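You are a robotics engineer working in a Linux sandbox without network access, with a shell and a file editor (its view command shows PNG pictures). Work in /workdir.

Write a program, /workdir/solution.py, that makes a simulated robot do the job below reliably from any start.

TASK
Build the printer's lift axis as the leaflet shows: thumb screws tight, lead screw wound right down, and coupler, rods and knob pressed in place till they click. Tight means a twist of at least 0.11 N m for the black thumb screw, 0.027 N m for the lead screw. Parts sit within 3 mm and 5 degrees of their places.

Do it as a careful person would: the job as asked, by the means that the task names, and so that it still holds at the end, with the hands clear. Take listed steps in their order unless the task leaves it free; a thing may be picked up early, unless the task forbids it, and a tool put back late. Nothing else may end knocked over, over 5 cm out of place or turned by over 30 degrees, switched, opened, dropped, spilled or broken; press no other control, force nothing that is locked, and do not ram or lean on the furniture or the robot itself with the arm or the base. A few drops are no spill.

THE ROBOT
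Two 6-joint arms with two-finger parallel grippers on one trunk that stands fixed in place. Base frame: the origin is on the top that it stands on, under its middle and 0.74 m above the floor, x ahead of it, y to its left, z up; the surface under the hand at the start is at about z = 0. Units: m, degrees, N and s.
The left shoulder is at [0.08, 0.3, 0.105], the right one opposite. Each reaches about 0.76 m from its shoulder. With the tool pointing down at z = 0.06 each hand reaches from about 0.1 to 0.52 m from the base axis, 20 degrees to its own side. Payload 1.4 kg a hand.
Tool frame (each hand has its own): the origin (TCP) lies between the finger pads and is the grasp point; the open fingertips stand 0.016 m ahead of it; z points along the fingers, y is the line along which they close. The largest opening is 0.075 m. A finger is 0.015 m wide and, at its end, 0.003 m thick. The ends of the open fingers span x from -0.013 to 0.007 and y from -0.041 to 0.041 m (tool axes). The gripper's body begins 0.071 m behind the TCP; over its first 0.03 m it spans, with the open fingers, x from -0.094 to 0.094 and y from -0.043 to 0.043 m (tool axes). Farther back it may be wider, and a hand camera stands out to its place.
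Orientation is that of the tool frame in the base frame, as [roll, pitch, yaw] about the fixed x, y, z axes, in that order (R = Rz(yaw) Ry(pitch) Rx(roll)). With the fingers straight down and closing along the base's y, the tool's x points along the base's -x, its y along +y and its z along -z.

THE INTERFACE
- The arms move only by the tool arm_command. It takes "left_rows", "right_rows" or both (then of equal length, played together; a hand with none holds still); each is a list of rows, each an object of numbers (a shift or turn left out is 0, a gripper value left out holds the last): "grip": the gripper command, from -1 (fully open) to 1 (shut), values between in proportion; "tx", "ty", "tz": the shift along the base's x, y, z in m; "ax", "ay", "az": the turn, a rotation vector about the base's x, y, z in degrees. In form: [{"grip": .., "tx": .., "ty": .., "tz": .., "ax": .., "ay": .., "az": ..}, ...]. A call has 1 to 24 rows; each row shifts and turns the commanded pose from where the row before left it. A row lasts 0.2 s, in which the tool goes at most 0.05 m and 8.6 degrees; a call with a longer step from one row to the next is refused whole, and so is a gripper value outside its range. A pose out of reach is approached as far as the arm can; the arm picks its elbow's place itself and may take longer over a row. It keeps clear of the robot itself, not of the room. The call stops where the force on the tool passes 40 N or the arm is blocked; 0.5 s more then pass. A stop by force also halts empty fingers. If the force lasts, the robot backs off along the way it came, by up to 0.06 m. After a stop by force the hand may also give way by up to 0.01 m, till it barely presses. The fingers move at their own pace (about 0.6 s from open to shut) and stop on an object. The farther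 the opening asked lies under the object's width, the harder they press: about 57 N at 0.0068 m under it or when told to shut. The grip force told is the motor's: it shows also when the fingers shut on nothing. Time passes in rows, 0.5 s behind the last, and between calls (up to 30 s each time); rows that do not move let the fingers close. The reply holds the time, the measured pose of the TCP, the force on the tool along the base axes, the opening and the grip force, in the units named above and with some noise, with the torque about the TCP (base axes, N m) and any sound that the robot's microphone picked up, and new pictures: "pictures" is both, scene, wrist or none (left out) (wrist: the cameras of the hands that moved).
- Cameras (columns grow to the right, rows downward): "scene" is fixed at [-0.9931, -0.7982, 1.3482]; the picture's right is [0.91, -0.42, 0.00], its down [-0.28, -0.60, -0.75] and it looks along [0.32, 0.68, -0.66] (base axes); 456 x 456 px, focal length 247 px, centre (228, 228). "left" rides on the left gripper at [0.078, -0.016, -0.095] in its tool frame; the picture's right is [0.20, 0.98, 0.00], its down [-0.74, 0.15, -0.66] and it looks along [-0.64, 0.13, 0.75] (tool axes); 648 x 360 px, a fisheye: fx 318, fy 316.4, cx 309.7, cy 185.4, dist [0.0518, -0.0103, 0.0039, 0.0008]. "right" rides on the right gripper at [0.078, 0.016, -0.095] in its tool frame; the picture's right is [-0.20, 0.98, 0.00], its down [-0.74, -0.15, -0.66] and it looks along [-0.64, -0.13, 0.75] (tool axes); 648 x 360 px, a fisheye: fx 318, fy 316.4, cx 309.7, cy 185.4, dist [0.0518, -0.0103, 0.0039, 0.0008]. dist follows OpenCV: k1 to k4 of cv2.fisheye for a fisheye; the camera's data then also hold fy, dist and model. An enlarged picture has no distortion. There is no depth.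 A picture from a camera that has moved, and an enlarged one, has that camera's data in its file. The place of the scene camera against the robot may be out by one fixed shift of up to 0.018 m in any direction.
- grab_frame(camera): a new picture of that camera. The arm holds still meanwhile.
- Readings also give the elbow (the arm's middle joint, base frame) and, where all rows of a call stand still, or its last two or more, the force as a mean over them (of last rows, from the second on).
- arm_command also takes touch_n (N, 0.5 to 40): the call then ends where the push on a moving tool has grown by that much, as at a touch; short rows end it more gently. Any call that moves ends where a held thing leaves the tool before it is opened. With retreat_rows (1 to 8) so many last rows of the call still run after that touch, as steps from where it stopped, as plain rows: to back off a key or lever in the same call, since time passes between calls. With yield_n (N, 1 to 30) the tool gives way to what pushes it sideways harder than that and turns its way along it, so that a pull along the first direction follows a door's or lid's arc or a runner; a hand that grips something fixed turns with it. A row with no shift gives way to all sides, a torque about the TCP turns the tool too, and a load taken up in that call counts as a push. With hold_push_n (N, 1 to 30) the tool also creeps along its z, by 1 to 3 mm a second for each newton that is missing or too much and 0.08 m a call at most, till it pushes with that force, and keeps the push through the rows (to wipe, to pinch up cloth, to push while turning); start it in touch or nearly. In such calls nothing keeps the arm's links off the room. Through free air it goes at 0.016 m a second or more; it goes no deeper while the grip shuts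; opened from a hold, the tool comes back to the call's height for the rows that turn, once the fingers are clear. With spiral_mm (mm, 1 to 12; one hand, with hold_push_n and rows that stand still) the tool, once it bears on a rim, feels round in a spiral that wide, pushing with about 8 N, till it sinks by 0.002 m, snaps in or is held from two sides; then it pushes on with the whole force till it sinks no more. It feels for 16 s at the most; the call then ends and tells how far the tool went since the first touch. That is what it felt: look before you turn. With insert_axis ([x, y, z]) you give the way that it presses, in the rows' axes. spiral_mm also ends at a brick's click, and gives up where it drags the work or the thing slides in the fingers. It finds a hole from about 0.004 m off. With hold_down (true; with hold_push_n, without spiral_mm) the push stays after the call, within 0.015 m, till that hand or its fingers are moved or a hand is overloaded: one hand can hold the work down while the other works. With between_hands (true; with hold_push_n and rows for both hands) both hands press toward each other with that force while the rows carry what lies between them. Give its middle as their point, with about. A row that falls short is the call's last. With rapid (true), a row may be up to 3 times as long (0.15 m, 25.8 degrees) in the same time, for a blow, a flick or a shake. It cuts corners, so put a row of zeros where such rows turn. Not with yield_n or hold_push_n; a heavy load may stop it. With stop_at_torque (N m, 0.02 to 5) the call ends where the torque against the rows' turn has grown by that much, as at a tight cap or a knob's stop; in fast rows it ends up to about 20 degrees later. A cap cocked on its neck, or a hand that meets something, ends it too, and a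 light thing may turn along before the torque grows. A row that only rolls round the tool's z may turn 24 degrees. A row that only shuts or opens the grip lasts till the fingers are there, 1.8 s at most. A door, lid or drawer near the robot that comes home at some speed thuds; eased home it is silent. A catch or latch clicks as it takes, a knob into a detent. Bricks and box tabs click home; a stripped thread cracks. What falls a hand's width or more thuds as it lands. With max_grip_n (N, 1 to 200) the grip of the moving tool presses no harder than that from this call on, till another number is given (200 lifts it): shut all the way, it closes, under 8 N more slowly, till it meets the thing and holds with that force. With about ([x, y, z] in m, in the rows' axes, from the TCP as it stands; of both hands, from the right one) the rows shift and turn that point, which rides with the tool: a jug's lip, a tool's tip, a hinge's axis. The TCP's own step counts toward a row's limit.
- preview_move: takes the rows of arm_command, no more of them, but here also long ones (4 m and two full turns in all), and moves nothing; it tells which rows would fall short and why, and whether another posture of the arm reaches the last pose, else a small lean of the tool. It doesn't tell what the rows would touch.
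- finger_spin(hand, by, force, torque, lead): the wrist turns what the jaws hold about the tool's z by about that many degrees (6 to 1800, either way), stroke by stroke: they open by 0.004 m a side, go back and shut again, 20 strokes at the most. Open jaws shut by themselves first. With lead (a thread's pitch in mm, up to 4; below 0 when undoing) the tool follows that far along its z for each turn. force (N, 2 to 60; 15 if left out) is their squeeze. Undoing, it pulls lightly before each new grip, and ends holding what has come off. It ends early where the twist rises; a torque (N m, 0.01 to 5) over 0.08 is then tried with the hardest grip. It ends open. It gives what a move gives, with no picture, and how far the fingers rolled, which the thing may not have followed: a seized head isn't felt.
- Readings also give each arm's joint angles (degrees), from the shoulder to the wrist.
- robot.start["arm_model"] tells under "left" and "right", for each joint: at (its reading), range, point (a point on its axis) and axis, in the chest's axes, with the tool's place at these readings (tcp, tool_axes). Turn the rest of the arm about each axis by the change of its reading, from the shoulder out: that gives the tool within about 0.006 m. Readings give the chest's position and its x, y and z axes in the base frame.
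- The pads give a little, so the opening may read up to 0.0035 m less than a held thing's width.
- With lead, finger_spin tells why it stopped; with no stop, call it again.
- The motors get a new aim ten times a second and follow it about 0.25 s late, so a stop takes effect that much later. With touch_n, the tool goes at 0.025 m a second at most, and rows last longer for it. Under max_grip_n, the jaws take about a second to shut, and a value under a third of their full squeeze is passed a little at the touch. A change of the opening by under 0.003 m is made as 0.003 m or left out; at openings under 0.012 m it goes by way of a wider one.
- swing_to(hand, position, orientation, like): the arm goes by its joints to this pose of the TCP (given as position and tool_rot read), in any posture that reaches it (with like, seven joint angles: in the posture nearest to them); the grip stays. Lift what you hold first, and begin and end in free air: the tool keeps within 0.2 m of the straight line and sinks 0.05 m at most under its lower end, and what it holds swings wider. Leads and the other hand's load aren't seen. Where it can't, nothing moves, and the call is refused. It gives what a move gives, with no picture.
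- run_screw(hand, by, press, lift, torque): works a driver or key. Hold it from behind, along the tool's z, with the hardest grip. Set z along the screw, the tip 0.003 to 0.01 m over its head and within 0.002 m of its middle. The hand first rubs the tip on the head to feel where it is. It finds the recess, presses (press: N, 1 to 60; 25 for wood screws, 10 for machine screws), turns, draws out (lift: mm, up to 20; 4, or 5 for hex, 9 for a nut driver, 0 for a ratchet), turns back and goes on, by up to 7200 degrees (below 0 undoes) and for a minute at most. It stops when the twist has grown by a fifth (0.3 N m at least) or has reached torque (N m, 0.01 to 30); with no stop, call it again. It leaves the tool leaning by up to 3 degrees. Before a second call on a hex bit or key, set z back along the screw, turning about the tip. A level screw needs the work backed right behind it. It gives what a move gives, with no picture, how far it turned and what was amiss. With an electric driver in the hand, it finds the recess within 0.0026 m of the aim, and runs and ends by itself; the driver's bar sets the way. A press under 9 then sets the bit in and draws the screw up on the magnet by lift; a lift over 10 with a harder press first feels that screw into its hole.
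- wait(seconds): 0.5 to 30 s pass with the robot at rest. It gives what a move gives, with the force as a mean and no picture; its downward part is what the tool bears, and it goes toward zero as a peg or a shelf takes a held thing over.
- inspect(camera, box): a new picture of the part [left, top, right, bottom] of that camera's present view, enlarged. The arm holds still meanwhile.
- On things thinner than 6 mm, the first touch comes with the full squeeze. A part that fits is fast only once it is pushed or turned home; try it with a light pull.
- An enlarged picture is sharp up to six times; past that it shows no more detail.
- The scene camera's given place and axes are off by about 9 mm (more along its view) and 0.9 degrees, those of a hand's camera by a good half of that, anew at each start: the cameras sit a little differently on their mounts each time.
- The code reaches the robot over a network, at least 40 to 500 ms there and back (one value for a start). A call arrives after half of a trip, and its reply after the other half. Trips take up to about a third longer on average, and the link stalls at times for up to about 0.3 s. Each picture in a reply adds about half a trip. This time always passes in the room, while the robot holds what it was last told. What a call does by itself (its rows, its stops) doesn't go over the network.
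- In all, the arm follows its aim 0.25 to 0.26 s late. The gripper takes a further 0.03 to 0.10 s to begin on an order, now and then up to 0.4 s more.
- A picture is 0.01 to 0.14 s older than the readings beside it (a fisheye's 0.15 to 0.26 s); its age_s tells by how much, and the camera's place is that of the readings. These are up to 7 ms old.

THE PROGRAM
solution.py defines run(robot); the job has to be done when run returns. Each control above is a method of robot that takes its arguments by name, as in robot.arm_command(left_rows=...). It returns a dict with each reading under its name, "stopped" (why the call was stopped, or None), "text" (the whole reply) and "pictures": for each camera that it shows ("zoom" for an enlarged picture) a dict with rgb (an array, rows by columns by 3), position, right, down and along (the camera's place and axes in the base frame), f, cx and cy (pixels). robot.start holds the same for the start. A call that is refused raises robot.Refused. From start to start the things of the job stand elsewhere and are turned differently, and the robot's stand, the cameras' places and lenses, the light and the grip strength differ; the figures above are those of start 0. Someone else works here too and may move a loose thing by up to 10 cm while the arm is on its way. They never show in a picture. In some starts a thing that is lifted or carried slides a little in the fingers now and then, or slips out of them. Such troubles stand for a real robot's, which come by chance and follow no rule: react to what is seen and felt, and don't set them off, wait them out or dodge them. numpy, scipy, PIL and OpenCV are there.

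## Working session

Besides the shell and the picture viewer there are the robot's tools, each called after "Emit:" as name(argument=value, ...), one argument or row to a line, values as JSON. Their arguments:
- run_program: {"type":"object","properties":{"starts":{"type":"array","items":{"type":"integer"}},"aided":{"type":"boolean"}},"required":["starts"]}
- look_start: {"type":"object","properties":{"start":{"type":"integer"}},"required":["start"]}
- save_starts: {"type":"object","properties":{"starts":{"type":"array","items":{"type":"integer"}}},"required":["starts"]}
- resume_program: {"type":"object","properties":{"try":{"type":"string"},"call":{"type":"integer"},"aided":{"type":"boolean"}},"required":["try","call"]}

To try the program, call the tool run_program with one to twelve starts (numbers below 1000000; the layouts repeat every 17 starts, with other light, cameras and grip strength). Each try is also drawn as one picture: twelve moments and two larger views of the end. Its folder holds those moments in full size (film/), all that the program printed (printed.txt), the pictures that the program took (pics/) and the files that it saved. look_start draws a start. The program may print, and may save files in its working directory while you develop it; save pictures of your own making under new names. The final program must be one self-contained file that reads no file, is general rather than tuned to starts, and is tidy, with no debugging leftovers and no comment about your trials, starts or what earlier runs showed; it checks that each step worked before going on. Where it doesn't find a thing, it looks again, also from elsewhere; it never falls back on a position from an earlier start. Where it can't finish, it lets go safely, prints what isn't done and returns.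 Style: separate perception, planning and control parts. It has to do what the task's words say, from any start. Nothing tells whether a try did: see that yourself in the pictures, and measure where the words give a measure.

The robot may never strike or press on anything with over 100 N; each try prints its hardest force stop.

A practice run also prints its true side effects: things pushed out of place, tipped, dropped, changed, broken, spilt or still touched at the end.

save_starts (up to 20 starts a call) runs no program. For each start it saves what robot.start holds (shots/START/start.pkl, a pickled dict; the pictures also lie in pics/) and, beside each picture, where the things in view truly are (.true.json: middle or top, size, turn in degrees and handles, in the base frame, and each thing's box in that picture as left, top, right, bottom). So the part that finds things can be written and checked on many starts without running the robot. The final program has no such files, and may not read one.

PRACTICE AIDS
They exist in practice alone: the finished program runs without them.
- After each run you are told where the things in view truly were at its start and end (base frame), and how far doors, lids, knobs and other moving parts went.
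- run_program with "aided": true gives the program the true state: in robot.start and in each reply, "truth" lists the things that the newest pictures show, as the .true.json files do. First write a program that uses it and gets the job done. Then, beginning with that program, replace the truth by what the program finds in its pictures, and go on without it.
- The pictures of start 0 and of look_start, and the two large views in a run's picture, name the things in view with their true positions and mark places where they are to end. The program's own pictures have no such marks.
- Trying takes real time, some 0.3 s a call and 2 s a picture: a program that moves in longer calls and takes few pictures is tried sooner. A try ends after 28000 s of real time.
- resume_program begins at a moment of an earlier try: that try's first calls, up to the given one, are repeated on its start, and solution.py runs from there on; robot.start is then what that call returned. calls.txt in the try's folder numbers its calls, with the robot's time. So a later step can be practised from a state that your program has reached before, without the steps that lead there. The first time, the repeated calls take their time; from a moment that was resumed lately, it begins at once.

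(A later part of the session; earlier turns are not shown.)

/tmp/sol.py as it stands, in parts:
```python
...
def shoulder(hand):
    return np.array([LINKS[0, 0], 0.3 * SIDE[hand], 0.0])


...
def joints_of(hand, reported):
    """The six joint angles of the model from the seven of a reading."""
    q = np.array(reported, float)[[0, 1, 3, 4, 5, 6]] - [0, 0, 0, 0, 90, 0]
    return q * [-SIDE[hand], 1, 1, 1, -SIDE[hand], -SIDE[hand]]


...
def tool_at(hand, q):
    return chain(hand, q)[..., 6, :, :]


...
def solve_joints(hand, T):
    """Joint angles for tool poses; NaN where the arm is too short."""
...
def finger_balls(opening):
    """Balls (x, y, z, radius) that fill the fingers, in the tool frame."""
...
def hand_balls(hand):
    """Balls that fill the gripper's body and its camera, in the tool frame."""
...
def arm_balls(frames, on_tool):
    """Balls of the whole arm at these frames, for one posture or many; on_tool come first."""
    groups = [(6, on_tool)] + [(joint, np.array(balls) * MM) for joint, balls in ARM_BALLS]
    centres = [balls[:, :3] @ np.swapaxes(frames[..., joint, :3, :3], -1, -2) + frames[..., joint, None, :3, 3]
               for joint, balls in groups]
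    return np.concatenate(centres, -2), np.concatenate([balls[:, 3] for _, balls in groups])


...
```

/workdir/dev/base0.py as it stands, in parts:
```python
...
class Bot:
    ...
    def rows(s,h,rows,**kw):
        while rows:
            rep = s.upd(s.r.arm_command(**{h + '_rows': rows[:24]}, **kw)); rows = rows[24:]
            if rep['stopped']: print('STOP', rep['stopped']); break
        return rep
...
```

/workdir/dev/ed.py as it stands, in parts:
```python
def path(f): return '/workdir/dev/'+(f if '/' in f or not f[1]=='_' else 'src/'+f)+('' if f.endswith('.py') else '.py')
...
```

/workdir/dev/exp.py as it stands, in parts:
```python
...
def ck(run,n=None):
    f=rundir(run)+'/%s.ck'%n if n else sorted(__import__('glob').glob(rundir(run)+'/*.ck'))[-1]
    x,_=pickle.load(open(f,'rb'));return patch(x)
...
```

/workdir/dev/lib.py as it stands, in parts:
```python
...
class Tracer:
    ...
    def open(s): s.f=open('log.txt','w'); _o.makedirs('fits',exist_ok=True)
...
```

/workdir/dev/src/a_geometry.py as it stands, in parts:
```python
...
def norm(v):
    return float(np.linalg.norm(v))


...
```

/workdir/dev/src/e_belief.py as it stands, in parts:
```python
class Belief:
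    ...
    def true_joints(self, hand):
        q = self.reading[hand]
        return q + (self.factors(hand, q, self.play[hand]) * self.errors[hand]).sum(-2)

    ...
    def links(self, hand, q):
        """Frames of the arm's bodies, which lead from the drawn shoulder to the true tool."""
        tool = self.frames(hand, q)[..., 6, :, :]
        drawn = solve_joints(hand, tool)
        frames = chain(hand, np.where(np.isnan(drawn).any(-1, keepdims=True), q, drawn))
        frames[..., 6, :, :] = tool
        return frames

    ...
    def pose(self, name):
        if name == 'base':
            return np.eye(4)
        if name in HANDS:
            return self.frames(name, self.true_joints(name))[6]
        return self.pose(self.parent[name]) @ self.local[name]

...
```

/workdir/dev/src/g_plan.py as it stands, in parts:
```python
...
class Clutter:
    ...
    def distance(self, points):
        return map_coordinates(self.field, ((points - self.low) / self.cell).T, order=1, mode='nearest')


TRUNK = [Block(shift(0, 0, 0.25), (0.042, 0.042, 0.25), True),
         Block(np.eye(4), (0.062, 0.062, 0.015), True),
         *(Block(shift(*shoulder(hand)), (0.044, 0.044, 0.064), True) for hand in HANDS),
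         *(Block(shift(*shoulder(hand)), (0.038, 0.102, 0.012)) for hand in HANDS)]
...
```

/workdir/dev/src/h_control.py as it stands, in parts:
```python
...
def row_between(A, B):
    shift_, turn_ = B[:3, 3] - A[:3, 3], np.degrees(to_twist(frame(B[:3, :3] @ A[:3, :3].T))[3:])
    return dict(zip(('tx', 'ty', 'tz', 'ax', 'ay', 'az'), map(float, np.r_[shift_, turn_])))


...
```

```bash
cd /workdir/dev; sed -n 1,84p src/g_plan.py | grep -n -A14 "TRUNK =" ; python3 - <<'EOF'
from exp import *
x=ck('070_start137','0721');b=x.belief
b.reading['left']=np.array([-93.1,-22.9,108.1,74,-28.8,109.4]);b.reading['right']=joints_of('right',[44.2,-20.5,0,96.6,67.7,57.1,-23.9])
hb=np.vstack([finger_balls(0.0185),hand_balls('left')]);c,r=arm_balls(b.links('left',b.true_joints('left')),hb);n=len(hb)
print(b.pose('left').round(3))
g=np.array([bl.distance(c[:n])-r[:n] for bl in TRUNK]);print('trunk',g.min(1).round(3),c[g.min(0).argmin()].round(3))
c2,r2=arm_balls(b.links('right',b.true_joints('right')),np.vstack([finger_balls(0.075),hand_balls('right')]))
d=cdist(c[:n],c2)-r[:n,None]-r2;print('other',d.min().round(3))
d=cdist(c[:n],c[n:])-r[:n,None]-r[n:];cam=slice(n-5,n)
print('camera to own',(d[cam].min(0)*1e3).round()); print('rails to own',(d[:n-8].min(0)*1e3).round())
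print(c[n-1].round(3))
EOF
python3 - <<'EOF'
from PIL import Image
import glob
f=sorted(glob.glob('/workdir/runs/071_start137/film/*'))
print(f[-3:])
im=Image.open(f[-1]);print(im.size)
EOF
```

```text
44:TRUNK = [Block(shift(0, 0, 0.25), (0.042, 0.042, 0.25), True),
45-         Block(np.eye(4), (0.062, 0.062, 0.015), True),
46-         *(Block(shift(*shoulder(hand)), (0.044, 0.044, 0.064), True) for hand in HANDS),
47-         *(Block(shift(*shoulder(hand)), (0.038, 0.102, 0.012)) for hand in HANDS)]
48-WIDE_BERTH = 0.03
49-FOOTING = Block(np.eye(4), (0.040, 0.113, 0.081))
50-BRACKET = Block(shift(0.0134, 0, 0.0326), (0.0284, 0.014, 0.0185))
51-
52-
53-def guard_gap(hand, q, balls):
54-    """How far balls on the tool stay outside the room that the robot's own guard keeps free, at these readings."""
55-    frames = chain(hand, q)
56-    centres = arm_balls(frames, balls)[0][:, :len(balls)]
57-    at_shoulder = (centres - shoulder(hand)).reshape(-1, 3)
58-    slope = np.abs(at_shoulder) @ [0, 0.539, 0.842] - 0.101
[[ 0.782 -0.414  0.466  0.178]
 [-0.328 -0.909 -0.257  0.066]
 [ 0.53   0.048 -0.846  0.235]
 [ 0.     0.     0.     1.   ]]
trunk [0.048 0.221 0.205 0.361 0.225 0.334] [0.063 0.082 0.26 ]
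other 0.096
camera to own [314. 251. 245. 231. 220. 218. 227. 244. 231. 168. 112.  70.  55.  31.]
rails to own [214. 154. 149. 139. 137. 148. 172. 205. 212. 163. 123. 100.  77.  36.]
[0.203 0.079 0.366]
['/workdir/runs/071_start137/film/09_1126s.png', '/workdir/runs/071_start137/film/10_1392s.png', '/workdir/runs/071_start137/film/11_1551s.png']
(640, 400)
```

```bash
cd /workdir/dev; cat > /workdir/solution.py <<'EOF'
import sys; sys.path.insert(0,'/workdir/dev')
from exp import *
def run(robot):
    def go(h,q0,q1,say=True):
        n=int(np.abs(q1-q0).max()/3.5)+2
        P=tool_at(h,np.linspace(q0,q1,n));rows=[row_between(A,B) for A,B in zip(P,P[1:])]+[{},{}]
        for i in range(0,len(rows),24): r=robot.arm_command(**{h+'_rows':rows[i:i+24]})
        q=joints_of(h,r[h+'_joint angles'])
        if np.abs(q-q1).max()>1.8 or r['stopped']: print(h[0],q1[3:].astype(int),'->',q[3:].round(1),r['stopped'] or '','reach'*('reach' in r['text']),np.round(norm(r[h+'_moment']),2))
        return r
    for h in HANDS:
        r=robot.wait(seconds=0.5)
        r=robot.swing_to(hand=h,position=r[h+'_position'],orientation=r[h+'_tool_rot'],like=r[h+'_joint angles'])
        q=joints_of(h,r[h+'_joint angles'])
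        q1=q.copy();q1[1:4]=(-25,80,70);go(h,q,q1);q=q1
        q1=np.array([0,-20,70,60,0,0.]);go(h,q,q1);q=q1
    for h in HANDS:
        q=np.array([0,-20,70,60,0,0.])
        for q4 in (74,30):
          for q5 in (-29,-45,-60,29,45,60):
            for q6 in (0,60,112,0,-60,-112,0):
                q1=np.array([0,-20,70,q4,q5,q6],float)
                if (q1!=q).any(): go(h,q,q1)
                q=q1
        go(h,q,np.array([0,-20,70,60,0,0.]))
EOF
```

```text
(no output)
```

Emit:
resume_program(
  try="070_start137",
  call=744,
  aided=true,
)

```text
start 137: the program ran to its end; ended at 2520 s after 233 calls; force stops 0; side effects: none; picture: runs/073_start137/film.png
truly, at the start (base frame, m): axis foot middle [0.179, 0.1, 0.023], turned -87.0 degrees; lift motor middle [0.118, -0.152, 0.03], turned -88.0 degrees; motor strap middle [0.274, 0.284, 0.004], turned -68.0 degrees; stop sleeve middle [0.285, -0.005, 0.03], turned 16.0 degrees; brass bushing middle [0.366, 0.159, 0.012], turned -54.0 degrees; stop sleeve middle [0.348, 0.11, 0.03], turned 104.0 degrees; brass bushing middle [0.271, 0.131, 0.012], turned -177.0 degrees; lift carriage middle [0.226, -0.231, 0.01], turned -39.0 degrees; top block middle [0.125, -0.04, 0.009], turned 153.0 degrees; black thumb screw middle [0.362, -0.162, 0.026], turned 90.0 degrees; guide rod middle [0.362, -0.036, 0.09], turned 90.0 degrees; black thumb screw middle [0.408, -0.217, 0.006], turned -22.0 degrees; guide rod middle [0.362, -0.078, 0.09], turned 90.0 degrees; shaft coupler middle [0.259, 0.2, 0.01], turned 31.0 degrees; lead screw middle [0.362, -0.12, 0.073], turned 90.0 degrees; jog knob middle [0.248, 0.379, 0.009], turned 66.0 degrees
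truly, at the end (base frame, m): axis foot middle [0.178, 0.1, 0.023], turned -89.0 degrees; lift motor middle [0.178, 0.1, 0.038], turned 91.0 degrees; motor strap middle [0.178, 0.1, 0.05], turned -89.0 degrees; stop sleeve middle [0.177, 0.142, 0.058], turned 27.0 degrees; brass bushing middle [0.366, 0.159, 0.012], turned -54.0 degrees; stop sleeve middle [0.205, 0.338, 0.01], turned 150.0 degrees; brass bushing middle [0.271, 0.131, 0.012], turned -177.0 degrees; lift carriage middle [0.226, -0.231, 0.01], turned -39.0 degrees; top block middle [0.125, -0.04, 0.009], turned 153.0 degrees; black thumb screw middle [0.147, 0.099, 0.053], turned -61.0 degrees; guide rod middle [0.177, 0.142, 0.093], turned -134.0 degrees; black thumb screw middle [0.209, 0.1, 0.053], turned -149.0 degrees; guide rod middle [0.179, 0.058, 0.093], turned -104.0 degrees; shaft coupler middle [0.178, 0.1, 0.069], turned 153.0 degrees; lead screw middle [0.362, -0.12, 0.073], turned 90.0 degrees; jog knob middle [0.2, 0.383, 0.009], turned 4.0 degrees
 29.6 -59.1]   0.02
r [  74   29 -112] -> [  73.5   29.5 -111.4]   0.04
r [74 29  0] -> [73.3 28.9 -0.5]   0.03
r [74 45  0] -> [73.6 45.2  0. ]   0.03
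r [74 45 60] -> [73.4 45.5 59.8]   0.04
r [ 74  45 112] -> [ 73.1  45.5 111.5]   0.06
r [74 45  0] -> [73.5 45.6  0.6]   0.02
r [ 74  45 -60] -> [ 73.7  45.3 -59.5]   0.01
r [74 45  0] -> [73.3 45.4 -0.5]   0.06
r [74 60  0] -> [74.  59.8  0.3]   0.06
r [74 60 60] -> [73.  60.7 59.2]   0.03
r [ 74  60 112] -> [ 73.7  60.9 112.3]   0.03
r [74 60  0] -> [73.1 60.5  0.5]   0.03
r [ 74  60 -60] -> [ 73.7  60.  -59.1]   0.04
r [  74   60 -112] -> [  74.4   60.1 -110.6]   0.05
r [74 60  0] -> [73.  60.  -0.7]   0.05
r [ 30 -29   0] -> [ 29.6 -28.   -0.6]   0.05
r [ 30 -29  60] -> [ 28.6 -28.5  59.3]   0.04
r [ 30 -29 112] -> [ 28.5 -27.9 111.3]   0.06
r [ 30 -29   0] -> [ 28.3 -29.5   0.6]   0.03
r [ 30 -29 -60] -> [ 28.9 -29.2 -59.6]   0.05
r [  30  -29 -112] -> [  29.5  -28.5 -111.9]   0.01
r [ 30 -29   0] -> [ 28.6 -29.2  -1. ]   0.04
r [ 30 -45   0] -> [ 28.3 -44.7  -0.4]   0.07
r [ 30 -45  60] -> [ 28.  -44.5  59.8]   0.04
r [ 30 -45 112] -> [ 28.3 -43.8 111.2]   0.04
r [ 30 -45   0] -> [ 28.  -45.    0.6]   0.04
r [ 30 -45 -60] -> [ 29.5 -44.8 -60.3]   0.04
r [ 30 -45   0] -> [ 28.1 -45.7  -0.7]   0.06
r [ 30 -60   0] -> [ 28.2 -60.2  -0.2]   0.01
r [ 30 -60  60] -> [ 27.1 -59.3  60. ]   0.05
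r [ 30 -60 112] -> [ 27.8 -58.7 111.7]   0.03
r [ 30 -60   0] -> [ 28.4 -60.1   0. ]   0.04
r [ 30 -60 -60] -> [ 30.3 -60.2 -61.1]   0.04
r [ 30 -60   0] -> [ 28.2 -60.4  -0.8]   0.04
r [30 29  0] -> [28.5 28.3 -0.4]   0.04
r [30 29 60] -> [27.3 29.3 58.9]   0.05
r [ 30  29 112] -> [ 26.9  30.  110.6]   0.03
r [30 29  0] -> [28.6 28.6  0.1]   0.05
r [ 30  29 -60] -> [ 29.3  29.2 -59.9]   0.05
r [  30   29 -112] -> [  29.5   29.8 -111.8]   0.05
r [30 29  0] -> [28.3 29.  -0.9]   0.04
r [30 45  0] -> [27.6 44.9 -0.9]   0.05
r [30 45 60] -> [27.8 45.3 58.8]   0.03
r [ 30  45 112] -> [ 27.1  46.2 110.3]   0.07
r [30 45  0] -> [27.9 45.2 -0.3]   0.03
r [ 30  45 -60] -> [ 29.2  45.3 -59.7]   0.06
r [  30   45 -112] -> [  29.4   45.6 -111.4]   0.05
r [30 45  0] -> [28.2 45.1 -1. ]   0.03
r [30 60  0] -> [27.6 59.7 -0.8]   0.02
r [30 60 60] -> [26.6 60.8 58. ]   0.01
r [ 30  60 112] -> [ 27.5  61.2 110.6]   0.04
r [30 60  0] -> [27.6 60.2 -0.2]   0.05
r [ 30  60 -60] -> [ 28.9  60.3 -59.9]   0.02
r [  30   60 -112] -> [  29.3   60.7 -111.6]   0.01
r [30 60  0] -> [28.  60.3 -1.1]   0.02
r [60  0  0] -> [58.4  0.6  0. ]   0.02
```

```bash
cd /workdir/runs; python3 - <<'EOF'
import re,numpy as np
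for l in open('073_start137/printed.txt'):
    m=re.match(r'(\w) \[(.*?)\] -> \[(.*?)\](.*)',l)
    if not m: continue
    a=np.array(m.group(2).split(),float);b=np.array(m.group(3).split(),float)
    if abs(a[2]-b[2])>2.2 or len(m.group(4).split())>1 or float(m.group(4).split()[-1])>0.1: print(l.strip())
EOF
head -5 073_start137/printed.txt
```

```text
l [ 74 -45   0] -> [ 73.9 -39.4   0.4] stopped in row 4 (left hand): the held thing left the tool; the commanded pose is now the measured one  0.01
l [ 74 -45  60] -> [ 84.9 -43.2  52.9]   0.06
l [ 74 -45 112] -> [ 87.1 -50.3 100.8]   0.02
l [ 74 -45 -60] -> [ 63.7 -43.8 -56.2]   0.02
l [  74  -45 -112] -> [  62.3  -52.5 -109.5]   0.06
l [ 74 -60  60] -> [ 86.8 -57.5  47.1]  reach 0.04
l [ 74 -60 112] -> [ 86.8 -58.1  57. ]  reach 0.05
l [ 74 -60   0] -> [ 58.6 -49.1 -32.3]   0.02
l [ 74 -60 -60] -> [ 54.7 -65.5 -99.8]   0.04
l [  74  -60 -112] -> [  42.6  -63.7 -117.4]   0.07
l [ 74 -60   0] -> [ 58.7 -40.3  -7. ]   0.07
l [74 29  0] -> [65.7 47.5 -6.5]   0.05
l [74 29 60] -> [76.4 39.6 53.3]   0.03
l [ 74  29 112] -> [77.3 26.6 97.2]   0.04
l [74 29  0] -> [66.3 47.4 -6.4]   0.03
l [ 74  29 -60] -> [ 53.3  38.7 -77.2]   0.04
l [  74   29 -112] -> [  52.    25.9 -117.6]  reach 0.09
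l [74 29  0] -> [67.4 44.8  7.7]   0.05
l [74 45  0] -> [69.5 58.2  9.1]   0.06
l [74 45 60] -> [77.8 50.4 69.4]   0.03
l [74 45  0] -> [69.8 58.6  9.2]   0.03
l [ 74  45 -60] -> [ 53.8  55.1 -63. ]   0.01
l [  74   45 -112] -> [  50.8   44.1 -116.9]   0.06
l [74 45  0] -> [69.4 58.3 10.9]   0.05
l [74 60  0] -> [75.2 71.2 15.8]   0.07
l [74 60 60] -> [82.8 64.  77.4]   0.05
l [ 74  60 112] -> [ 76.8  54.7 115.5]   0.1
l [74 60  0] -> [72.4 70.7 11.2]   0.04
l [ 74  60 -60] -> [ 48.8  68.1 -68.7]   0.04
l [  74   60 -112] -> [  46.9   59.2 -117.4]  reach 0.07
l [74 60  0] -> [72.6 70.1 17.2]   0.05
l [ 30 -29   0] -> [ 23.6 -12.5   3.5]   0.07
l [ 30 -29   0] -> [ 23.1 -13.8   3.8]   0.07
l [ 30 -29 -60] -> [ 11.2 -17.4 -53.7]   0.05
l [  30  -29 -112] -> [   5.8  -27.2 -103.2]   0.03
l [ 30 -29   0] -> [ 21.7 -13.5   2.7]   0.04
l [ 30 -45   0] -> [ 23.3 -29.8   2.5]   0.04
l [ 30 -45   0] -> [ 24.5 -30.1   2.5]   0.07
l [ 30 -45 -60] -> [ 11.3 -33.1 -52.6]   0.03
l [  30  -45 -112] -> [   4.1  -42.5 -100.8]   0.02
l [ 30 -60  60] -> [ 36.2 -53.8  54.3]   0.04
l [ 30 -60 112] -> [ 34.9 -62.8 106.2]   0.03
l [ 30 -60 -60] -> [  9.9 -49.3 -50.1]   0.07
l [  30  -60 -112] -> [  0.8 -57.5 -97.2]   0.05
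l [30 29  0] -> [20.1 42.   4.7]   0.05
l [30 29 60] -> [29.6 32.7 68.1]   0.04
l [ 30  29 112] -> [ 26.7  23.2 114.8]   0.12
l [30 29  0] -> [20.5 42.   5.6]   0.06
l [30 29  0] -> [18.8 42.9  4. ]   0.05
l [30 45  0] -> [19.7 57.1  5.6]   0.04
l [30 45 60] -> [32.2 48.5 71.5]   0.02
l [ 30  45 112] -> [ 30.2  39.5 114.8]  reach 0.13
l [ 30  45 -60] -> [  2.6  55.1 -66.3]   0.05
l [  30   45 -112] -> [   1.5   45.8 -117.1]   0.03
l [30 60  0] -> [19.6 70.2  3. ]   0.04
l [30 60 60] -> [35.9 64.1 71.7]   0.06
l [ 30  60 112] -> [ 29.1  56.  114.9]   0.14
l [30 60  0] -> [20.2 71.   3.3]   0.03
l [ 30  60 -60] -> [ -3.6  68.3 -71.5]   0.03
l [  30   60 -112] -> [  -2.4   59.9 -117.4]  reach 0.03
l [30 60  0] -> [20.7 69.6  7.2]   0.04
l [60  0  0] -> [49.1 13.2  7.7]   0.04
l [ 74 -45   0] -> [ 73.9 -39.4   0.4] stopped in row 4 (left hand): the held thing left the tool; the commanded pose is now the measured one  0.01
l [ 74 -45  60] -> [ 84.9 -43.2  52.9]   0.06
l [ 74 -45 112] -> [ 87.1 -50.3 100.8]   0.02
l [ 74 -45   0] -> [ 73.8 -39.    0.9]   0.04
l [ 74 -45 -60] -> [ 63.7 -43.8 -56.2]   0.02
```

```bash
cd /workdir/dev; cat > /workdir/solution.py <<'EOF'
import sys; sys.path.insert(0,'/workdir/dev')
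from exp import *
def run(robot):
    def mv(**k):
        r=robot.arm_command(left_rows=[k,{},{}])
        print(k,joints_of('left',r['left_joint angles']).round(1),np.round(norm(r['left_moment']),2),r['left_mean force'] if 'left_mean force' in r else '')
    for c in ('right','scene','left'):
        r=robot.grab_frame(camera=c);cv2.imwrite(c+'.png',r['pictures'][c]['rgb'][...,::-1])
    r=robot.inspect(camera='scene',box=[250,230,330,330]);cv2.imwrite('z.png',r['pictures']['zoom']['rgb'][...,::-1])
    mv(tz=0.015)
    for ax in ('tx','ty','tz'):
        mv(**{ax:0.015});mv(**{ax:-0.015})
        if ax!='tz': mv(**{ax:-0.01});mv(**{ax:0.01})
EOF
```

```text
(no output)
```

Emit:
resume_program(
  try="070_start137",
  call=744,
  aided=true,
)

```text
start 137: the program ran to its end; ended at 1557 s after 15 calls; force stops 0; side effects: la sleeve1 is still touched; picture: runs/074_start137/film.png
truly, at the start (base frame, m): axis foot middle [0.179, 0.1, 0.023], turned -87.0 degrees; lift motor middle [0.118, -0.152, 0.03], turned -88.0 degrees; motor strap middle [0.274, 0.284, 0.004], turned -68.0 degrees; stop sleeve middle [0.285, -0.005, 0.03], turned 16.0 degrees; brass bushing middle [0.366, 0.159, 0.012], turned -54.0 degrees; stop sleeve middle [0.348, 0.11, 0.03], turned 104.0 degrees; brass bushing middle [0.271, 0.131, 0.012], turned -177.0 degrees; lift carriage middle [0.226, -0.231, 0.01], turned -39.0 degrees; top block middle [0.125, -0.04, 0.009], turned 153.0 degrees; black thumb screw middle [0.362, -0.162, 0.026], turned 90.0 degrees; guide rod middle [0.362, -0.036, 0.09], turned 90.0 degrees; black thumb screw middle [0.408, -0.217, 0.006], turned -22.0 degrees; guide rod middle [0.362, -0.078, 0.09], turned 90.0 degrees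; shaft coupler middle [0.259, 0.2, 0.01], turned 31.0 degrees; lead screw middle [0.362, -0.12, 0.073], turned 90.0 degrees; jog knob middle [0.248, 0.379, 0.009], turned 66.0 degrees
truly, at the end (base frame, m): axis foot middle [0.178, 0.1, 0.023], turned -89.0 degrees; lift motor middle [0.178, 0.1, 0.038], turned 91.0 degrees; motor strap middle [0.178, 0.1, 0.05], turned -89.0 degrees; stop sleeve middle [0.177, 0.142, 0.058], turned 27.0 degrees; brass bushing middle [0.366, 0.159, 0.012], turned -54.0 degrees; stop sleeve middle [0.174, 0.06, 0.229], turned 33.0 degrees; brass bushing middle [0.271, 0.131, 0.012], turned -177.0 degrees; lift carriage middle [0.226, -0.231, 0.01], turned -39.0 degrees; top block middle [0.125, -0.04, 0.009], turned 153.0 degrees; black thumb screw middle [0.147, 0.099, 0.053], turned -61.0 degrees; guide rod middle [0.177, 0.142, 0.093], turned -134.0 degrees; black thumb screw middle [0.209, 0.1, 0.053], turned -149.0 degrees; guide rod middle [0.179, 0.058, 0.093], turned -104.0 degrees; shaft coupler middle [0.178, 0.1, 0.069], turned 153.0 degrees; lead screw middle [0.362, -0.12, 0.073], turned 90.0 degrees; jog knob middle [0.248, 0.379, 0.009], turned 66.0 degrees
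{'tz': 0.015} [-93.1 -22.3 104.   77.1 -28.8 109.5] 0.22 [-0.65, 0.91, -1.89]
{'tx': 0.015} [-90.8 -22.4 104.1  76.7 -28.7 109.7] 0.34 
{'tx': -0.015} [-94.8 -21.7 103.3  78.2 -29.5 109.3] 0.13 [0.54, 0.41, -1.64]
{'tx': -0.01} [-98.1 -21.  102.8  79.8 -30.4 109. ] 0.04 [0.91, 0.54, -1.88]
{'tx': 0.01} [-95.6 -21.2 102.9  79.1 -30.5 109.3] 0.13 [-1.5, -0.06, -0.32]
{'ty': 0.015} [-95.9 -24.  103.6  79.9 -30.6 108.9] 0.14 [-1.13, -0.49, 1.01]
{'ty': -0.015} [-95.4 -21.7 103.2  79.4 -30.5 109.3] 0.11 [-0.82, 1.0, -1.28]
{'ty': -0.01} [-95.2 -19.8 102.2  78.4 -30.4 109.6] 0.14 [-0.64, 1.07, -1.82]
{'ty': 0.01} [-95.5 -21.1 102.2  78.5 -30.5 109.3] 0.1 [-1.11, -1.08, 0.84]
{'tz': 0.015} [-95.3 -20.8  99.2  81.4 -30.5 109.4] 0.14 [-0.46, 1.01, -2.06]
{'tz': -0.015} [-95.4 -21.2 102.5  79.1 -30.5 109.3] 0.1 [-1.37, -0.9, 0.91]
```

```bash
cd /workdir/dev; cat > /workdir/solution.py <<'EOF'
import sys; sys.path.insert(0,'/workdir/dev')
from exp import *
def run(robot):
    def go(h,q0,q1,say=True):
        n=int(np.abs(q1-q0).max()/3.5)+2
        P=tool_at(h,np.linspace(q0,q1,n));rows=[row_between(A,B) for A,B in zip(P,P[1:])]+[{},{}]
        for i in range(0,len(rows),24): r=robot.arm_command(**{h+'_rows':rows[i:i+24]})
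        q=joints_of(h,r[h+'_joint angles'])
        if say: print(h[0],q1.astype(int),'->',q[3:].round(1),r['stopped'] or '','reach'*('reach' in r['text']),np.round(norm(r[h+'_moment']),2))
        return r
    h='left'
    r=robot.wait(seconds=0.5)
    r=robot.swing_to(hand=h,position=r[h+'_position'],orientation=r[h+'_tool_rot'],like=r[h+'_joint angles'])
    q=joints_of(h,r[h+'_joint angles'])
    for q1 in ([-93,-25,80,70,-29,109],[-93,-25,80,70,-29,117],[-93,-25,80,70,-15,117],[-93,-25,80,70,-29,100],[0,-25,80,70,-29,100],[0,-25,80,70,-29,117],[0,-25,80,70,-15,117],[0,-25,80,70,-40,117],[0,-25,80,70,-40,90],[0,-25,80,70,-50,117],[0,-25,80,70,-29,90],[0,-25,104,77,-29,117],[0,-25,104,50,-29,117]):
        q1=np.array(q1,float);go(h,q,q1);q=q1
EOF
```

```text
(no output)
```

Emit:
resume_program(
  try="070_start137",
  call=744,
  aided=true,
)

```text
start 137: the program ran to its end; ended at 1580 s after 16 calls; force stops 0; side effects: la sleeve1 is still touched; picture: runs/075_start137/film.png
truly, at the start (base frame, m): axis foot middle [0.179, 0.1, 0.023], turned -87.0 degrees; lift motor middle [0.118, -0.152, 0.03], turned -88.0 degrees; motor strap middle [0.274, 0.284, 0.004], turned -68.0 degrees; stop sleeve middle [0.285, -0.005, 0.03], turned 16.0 degrees; brass bushing middle [0.366, 0.159, 0.012], turned -54.0 degrees; stop sleeve middle [0.348, 0.11, 0.03], turned 104.0 degrees; brass bushing middle [0.271, 0.131, 0.012], turned -177.0 degrees; lift carriage middle [0.226, -0.231, 0.01], turned -39.0 degrees; top block middle [0.125, -0.04, 0.009], turned 153.0 degrees; black thumb screw middle [0.362, -0.162, 0.026], turned 90.0 degrees; guide rod middle [0.362, -0.036, 0.09], turned 90.0 degrees; black thumb screw middle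 [0.408, -0.217, 0.006], turned -22.0 degrees; guide rod middle [0.362, -0.078, 0.09], turned 90.0 degrees; shaft coupler middle [0.259, 0.2, 0.01], turned 31.0 degrees; lead screw middle [0.362, -0.12, 0.073], turned 90.0 degrees; jog knob middle [0.248, 0.379, 0.009], turned 66.0 degrees
truly, at the end (base frame, m): axis foot middle [0.178, 0.1, 0.023], turned -89.0 degrees; lift motor middle [0.178, 0.1, 0.038], turned 91.0 degrees; motor strap middle [0.178, 0.1, 0.05], turned -89.0 degrees; stop sleeve middle [0.177, 0.142, 0.058], turned 27.0 degrees; brass bushing middle [0.366, 0.159, 0.012], turned -54.0 degrees; stop sleeve middle [0.388, 0.412, 0.298], turned 119.0 degrees; brass bushing middle [0.271, 0.131, 0.012], turned -177.0 degrees; lift carriage middle [0.226, -0.231, 0.01], turned -39.0 degrees; top block middle [0.125, -0.04, 0.009], turned 153.0 degrees; black thumb screw middle [0.147, 0.099, 0.053], turned -61.0 degrees; guide rod middle [0.177, 0.142, 0.093], turned -134.0 degrees; black thumb screw middle [0.209, 0.1, 0.053], turned -149.0 degrees; guide rod middle [0.179, 0.058, 0.093], turned -104.0 degrees; shaft coupler middle [0.178, 0.1, 0.069], turned 153.0 degrees; lead screw middle [0.362, -0.12, 0.073], turned 90.0 degrees; jog knob middle [0.248, 0.379, 0.009], turned 66.0 degrees
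l [-93 -25  80  70 -29 109] -> [ 70.8 -29.5 109.5]   0.06
l [-93 -25  80  70 -29 117] -> [ 70.4 -28.9 110.5]   0.26
l [-93 -25  80  70 -15 117] -> [ 69.8 -15.7 110.9]   0.26
l [-93 -25  80  70 -29 100] -> [ 70.8 -28.8 100.6]   0.08
l [  0 -25  80  70 -29 100] -> [ 69.7 -28.3 100.8]   0.06
l [  0 -25  80  70 -29 117] -> [ 70.  -28.8 115.3]   0.09
l [  0 -25  80  70 -15 117] -> [ 70.3 -15.9 115.2]   0.1
l [  0 -25  80  70 -40 117] -> [ 70.4 -39.3 115.4]   0.1
l [  0 -25  80  70 -40  90] -> [ 70.2 -39.9  90.7]   0.01
l [  0 -25  80  70 -50 117] -> [ 70.5 -49.2 115.5]   0.1
l [  0 -25  80  70 -29  90] -> [ 70.3 -29.4  90.9]   0.02
l [  0 -25 104  77 -29 117] -> [ 76.9 -29.2 115.4]   0.07
l [  0 -25 104  50 -29 117] -> [ 51.2 -28.9 115.2]   0.07
```

```bash
cd /workdir/dev; python3 - <<'EOF'
from exp import *
x=ck('070_start137','0721');b=x.belief
for q in ([-93.1,-22.9,108.1,74,-28.8,109.4],[-93,-25,80,70.4,-28.9,110.5],[0,-25,80,70,-28.8,115.3],[-98.1,-21,102.8,79.8,-30.4,109]):
    b.reading['left']=np.array(q,float)
    print(solve_joints('left',b.pose('left')).round(1),b.true_joints('left').round(1))
print((b.local['left stand'][:3,3]-shoulder('left')).round(4))
EOF
grep -n "slack(\|LOWEST\|HIGHEST" src/*.py | grep -v "def slack" | cut -c1-170
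```

```text
[-88.  -23.7 109.9  75.9 -27.2 120. ] [-92.8 -22.7 108.2  79.  -28.  114.7]
[-86.8 -26.1  82.4  72.6 -24.1 120.5] [-92.7 -24.8  80.1  75.7 -28.2 115.8]
[  0.4 -23.3  80.4  72.7 -28.1 120.6] [  0.3 -24.8  80.1  75.3 -28.1 120.6]
[-93.1 -22.1 104.9  81.6 -29.  119.7] [-97.8 -20.8 102.9  84.8 -29.6 114.3]
[ 0.0187  0.0004 -0.0036]
src/c_robot.py:13:LOWEST = np.array([-148.0, -88, 25, -88, -88, -118])
src/c_robot.py:14:HIGHEST = np.array([173.0, 118, 175, 88, 88, 118])
src/g_plan.py:108:        return np.nan_to_num(np.minimum(reading - LOWEST, HIGHEST - reading).min(-1), nan=-90.0)
src/g_plan.py:140:        reachable = self.slack(q) >= least_slack
src/g_plan.py:203:        return q[self.slack(q) > 2]
src/g_tgrasp.py:136:    alive = np.flatnonzero(np.all([full.slack(full.belief.solve(full.hand, stop)) > least_slack for _, stop in stops], 0))
src/g_tgrasp.py:140:        cost[alive] += 0.4 * np.maximum(0, 2 - full.slack(q + ahead)) + (push / strongest_push(full.hand, q)) ** 2
src/g_tgrasp.py:145:        cost[alive] += 0.6 * np.exp(-gap / 0.003) + 0.5 * np.exp(-space.slack(q) / 4) + 0.1 * (q[:, 4] / 40) ** 2 + space.ill_luck(q)
src/h_control.py:146:        aims = np.clip(readings + self.trail + way * self.slack - bend, LOWEST - [0, 0, 20, 0, 0, 0], HIGHEST)
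src/h_control.py:186:        beyond = np.maximum(LOWEST - path, path - HIGHEST) + self.belief.errors[self.hand][0] * np.sign(-path)
src/i_skills.py:54:        q = np.clip(mirrored(hand, posture), LOWEST + offsets + 3, HIGHEST + offsets - 3)
```

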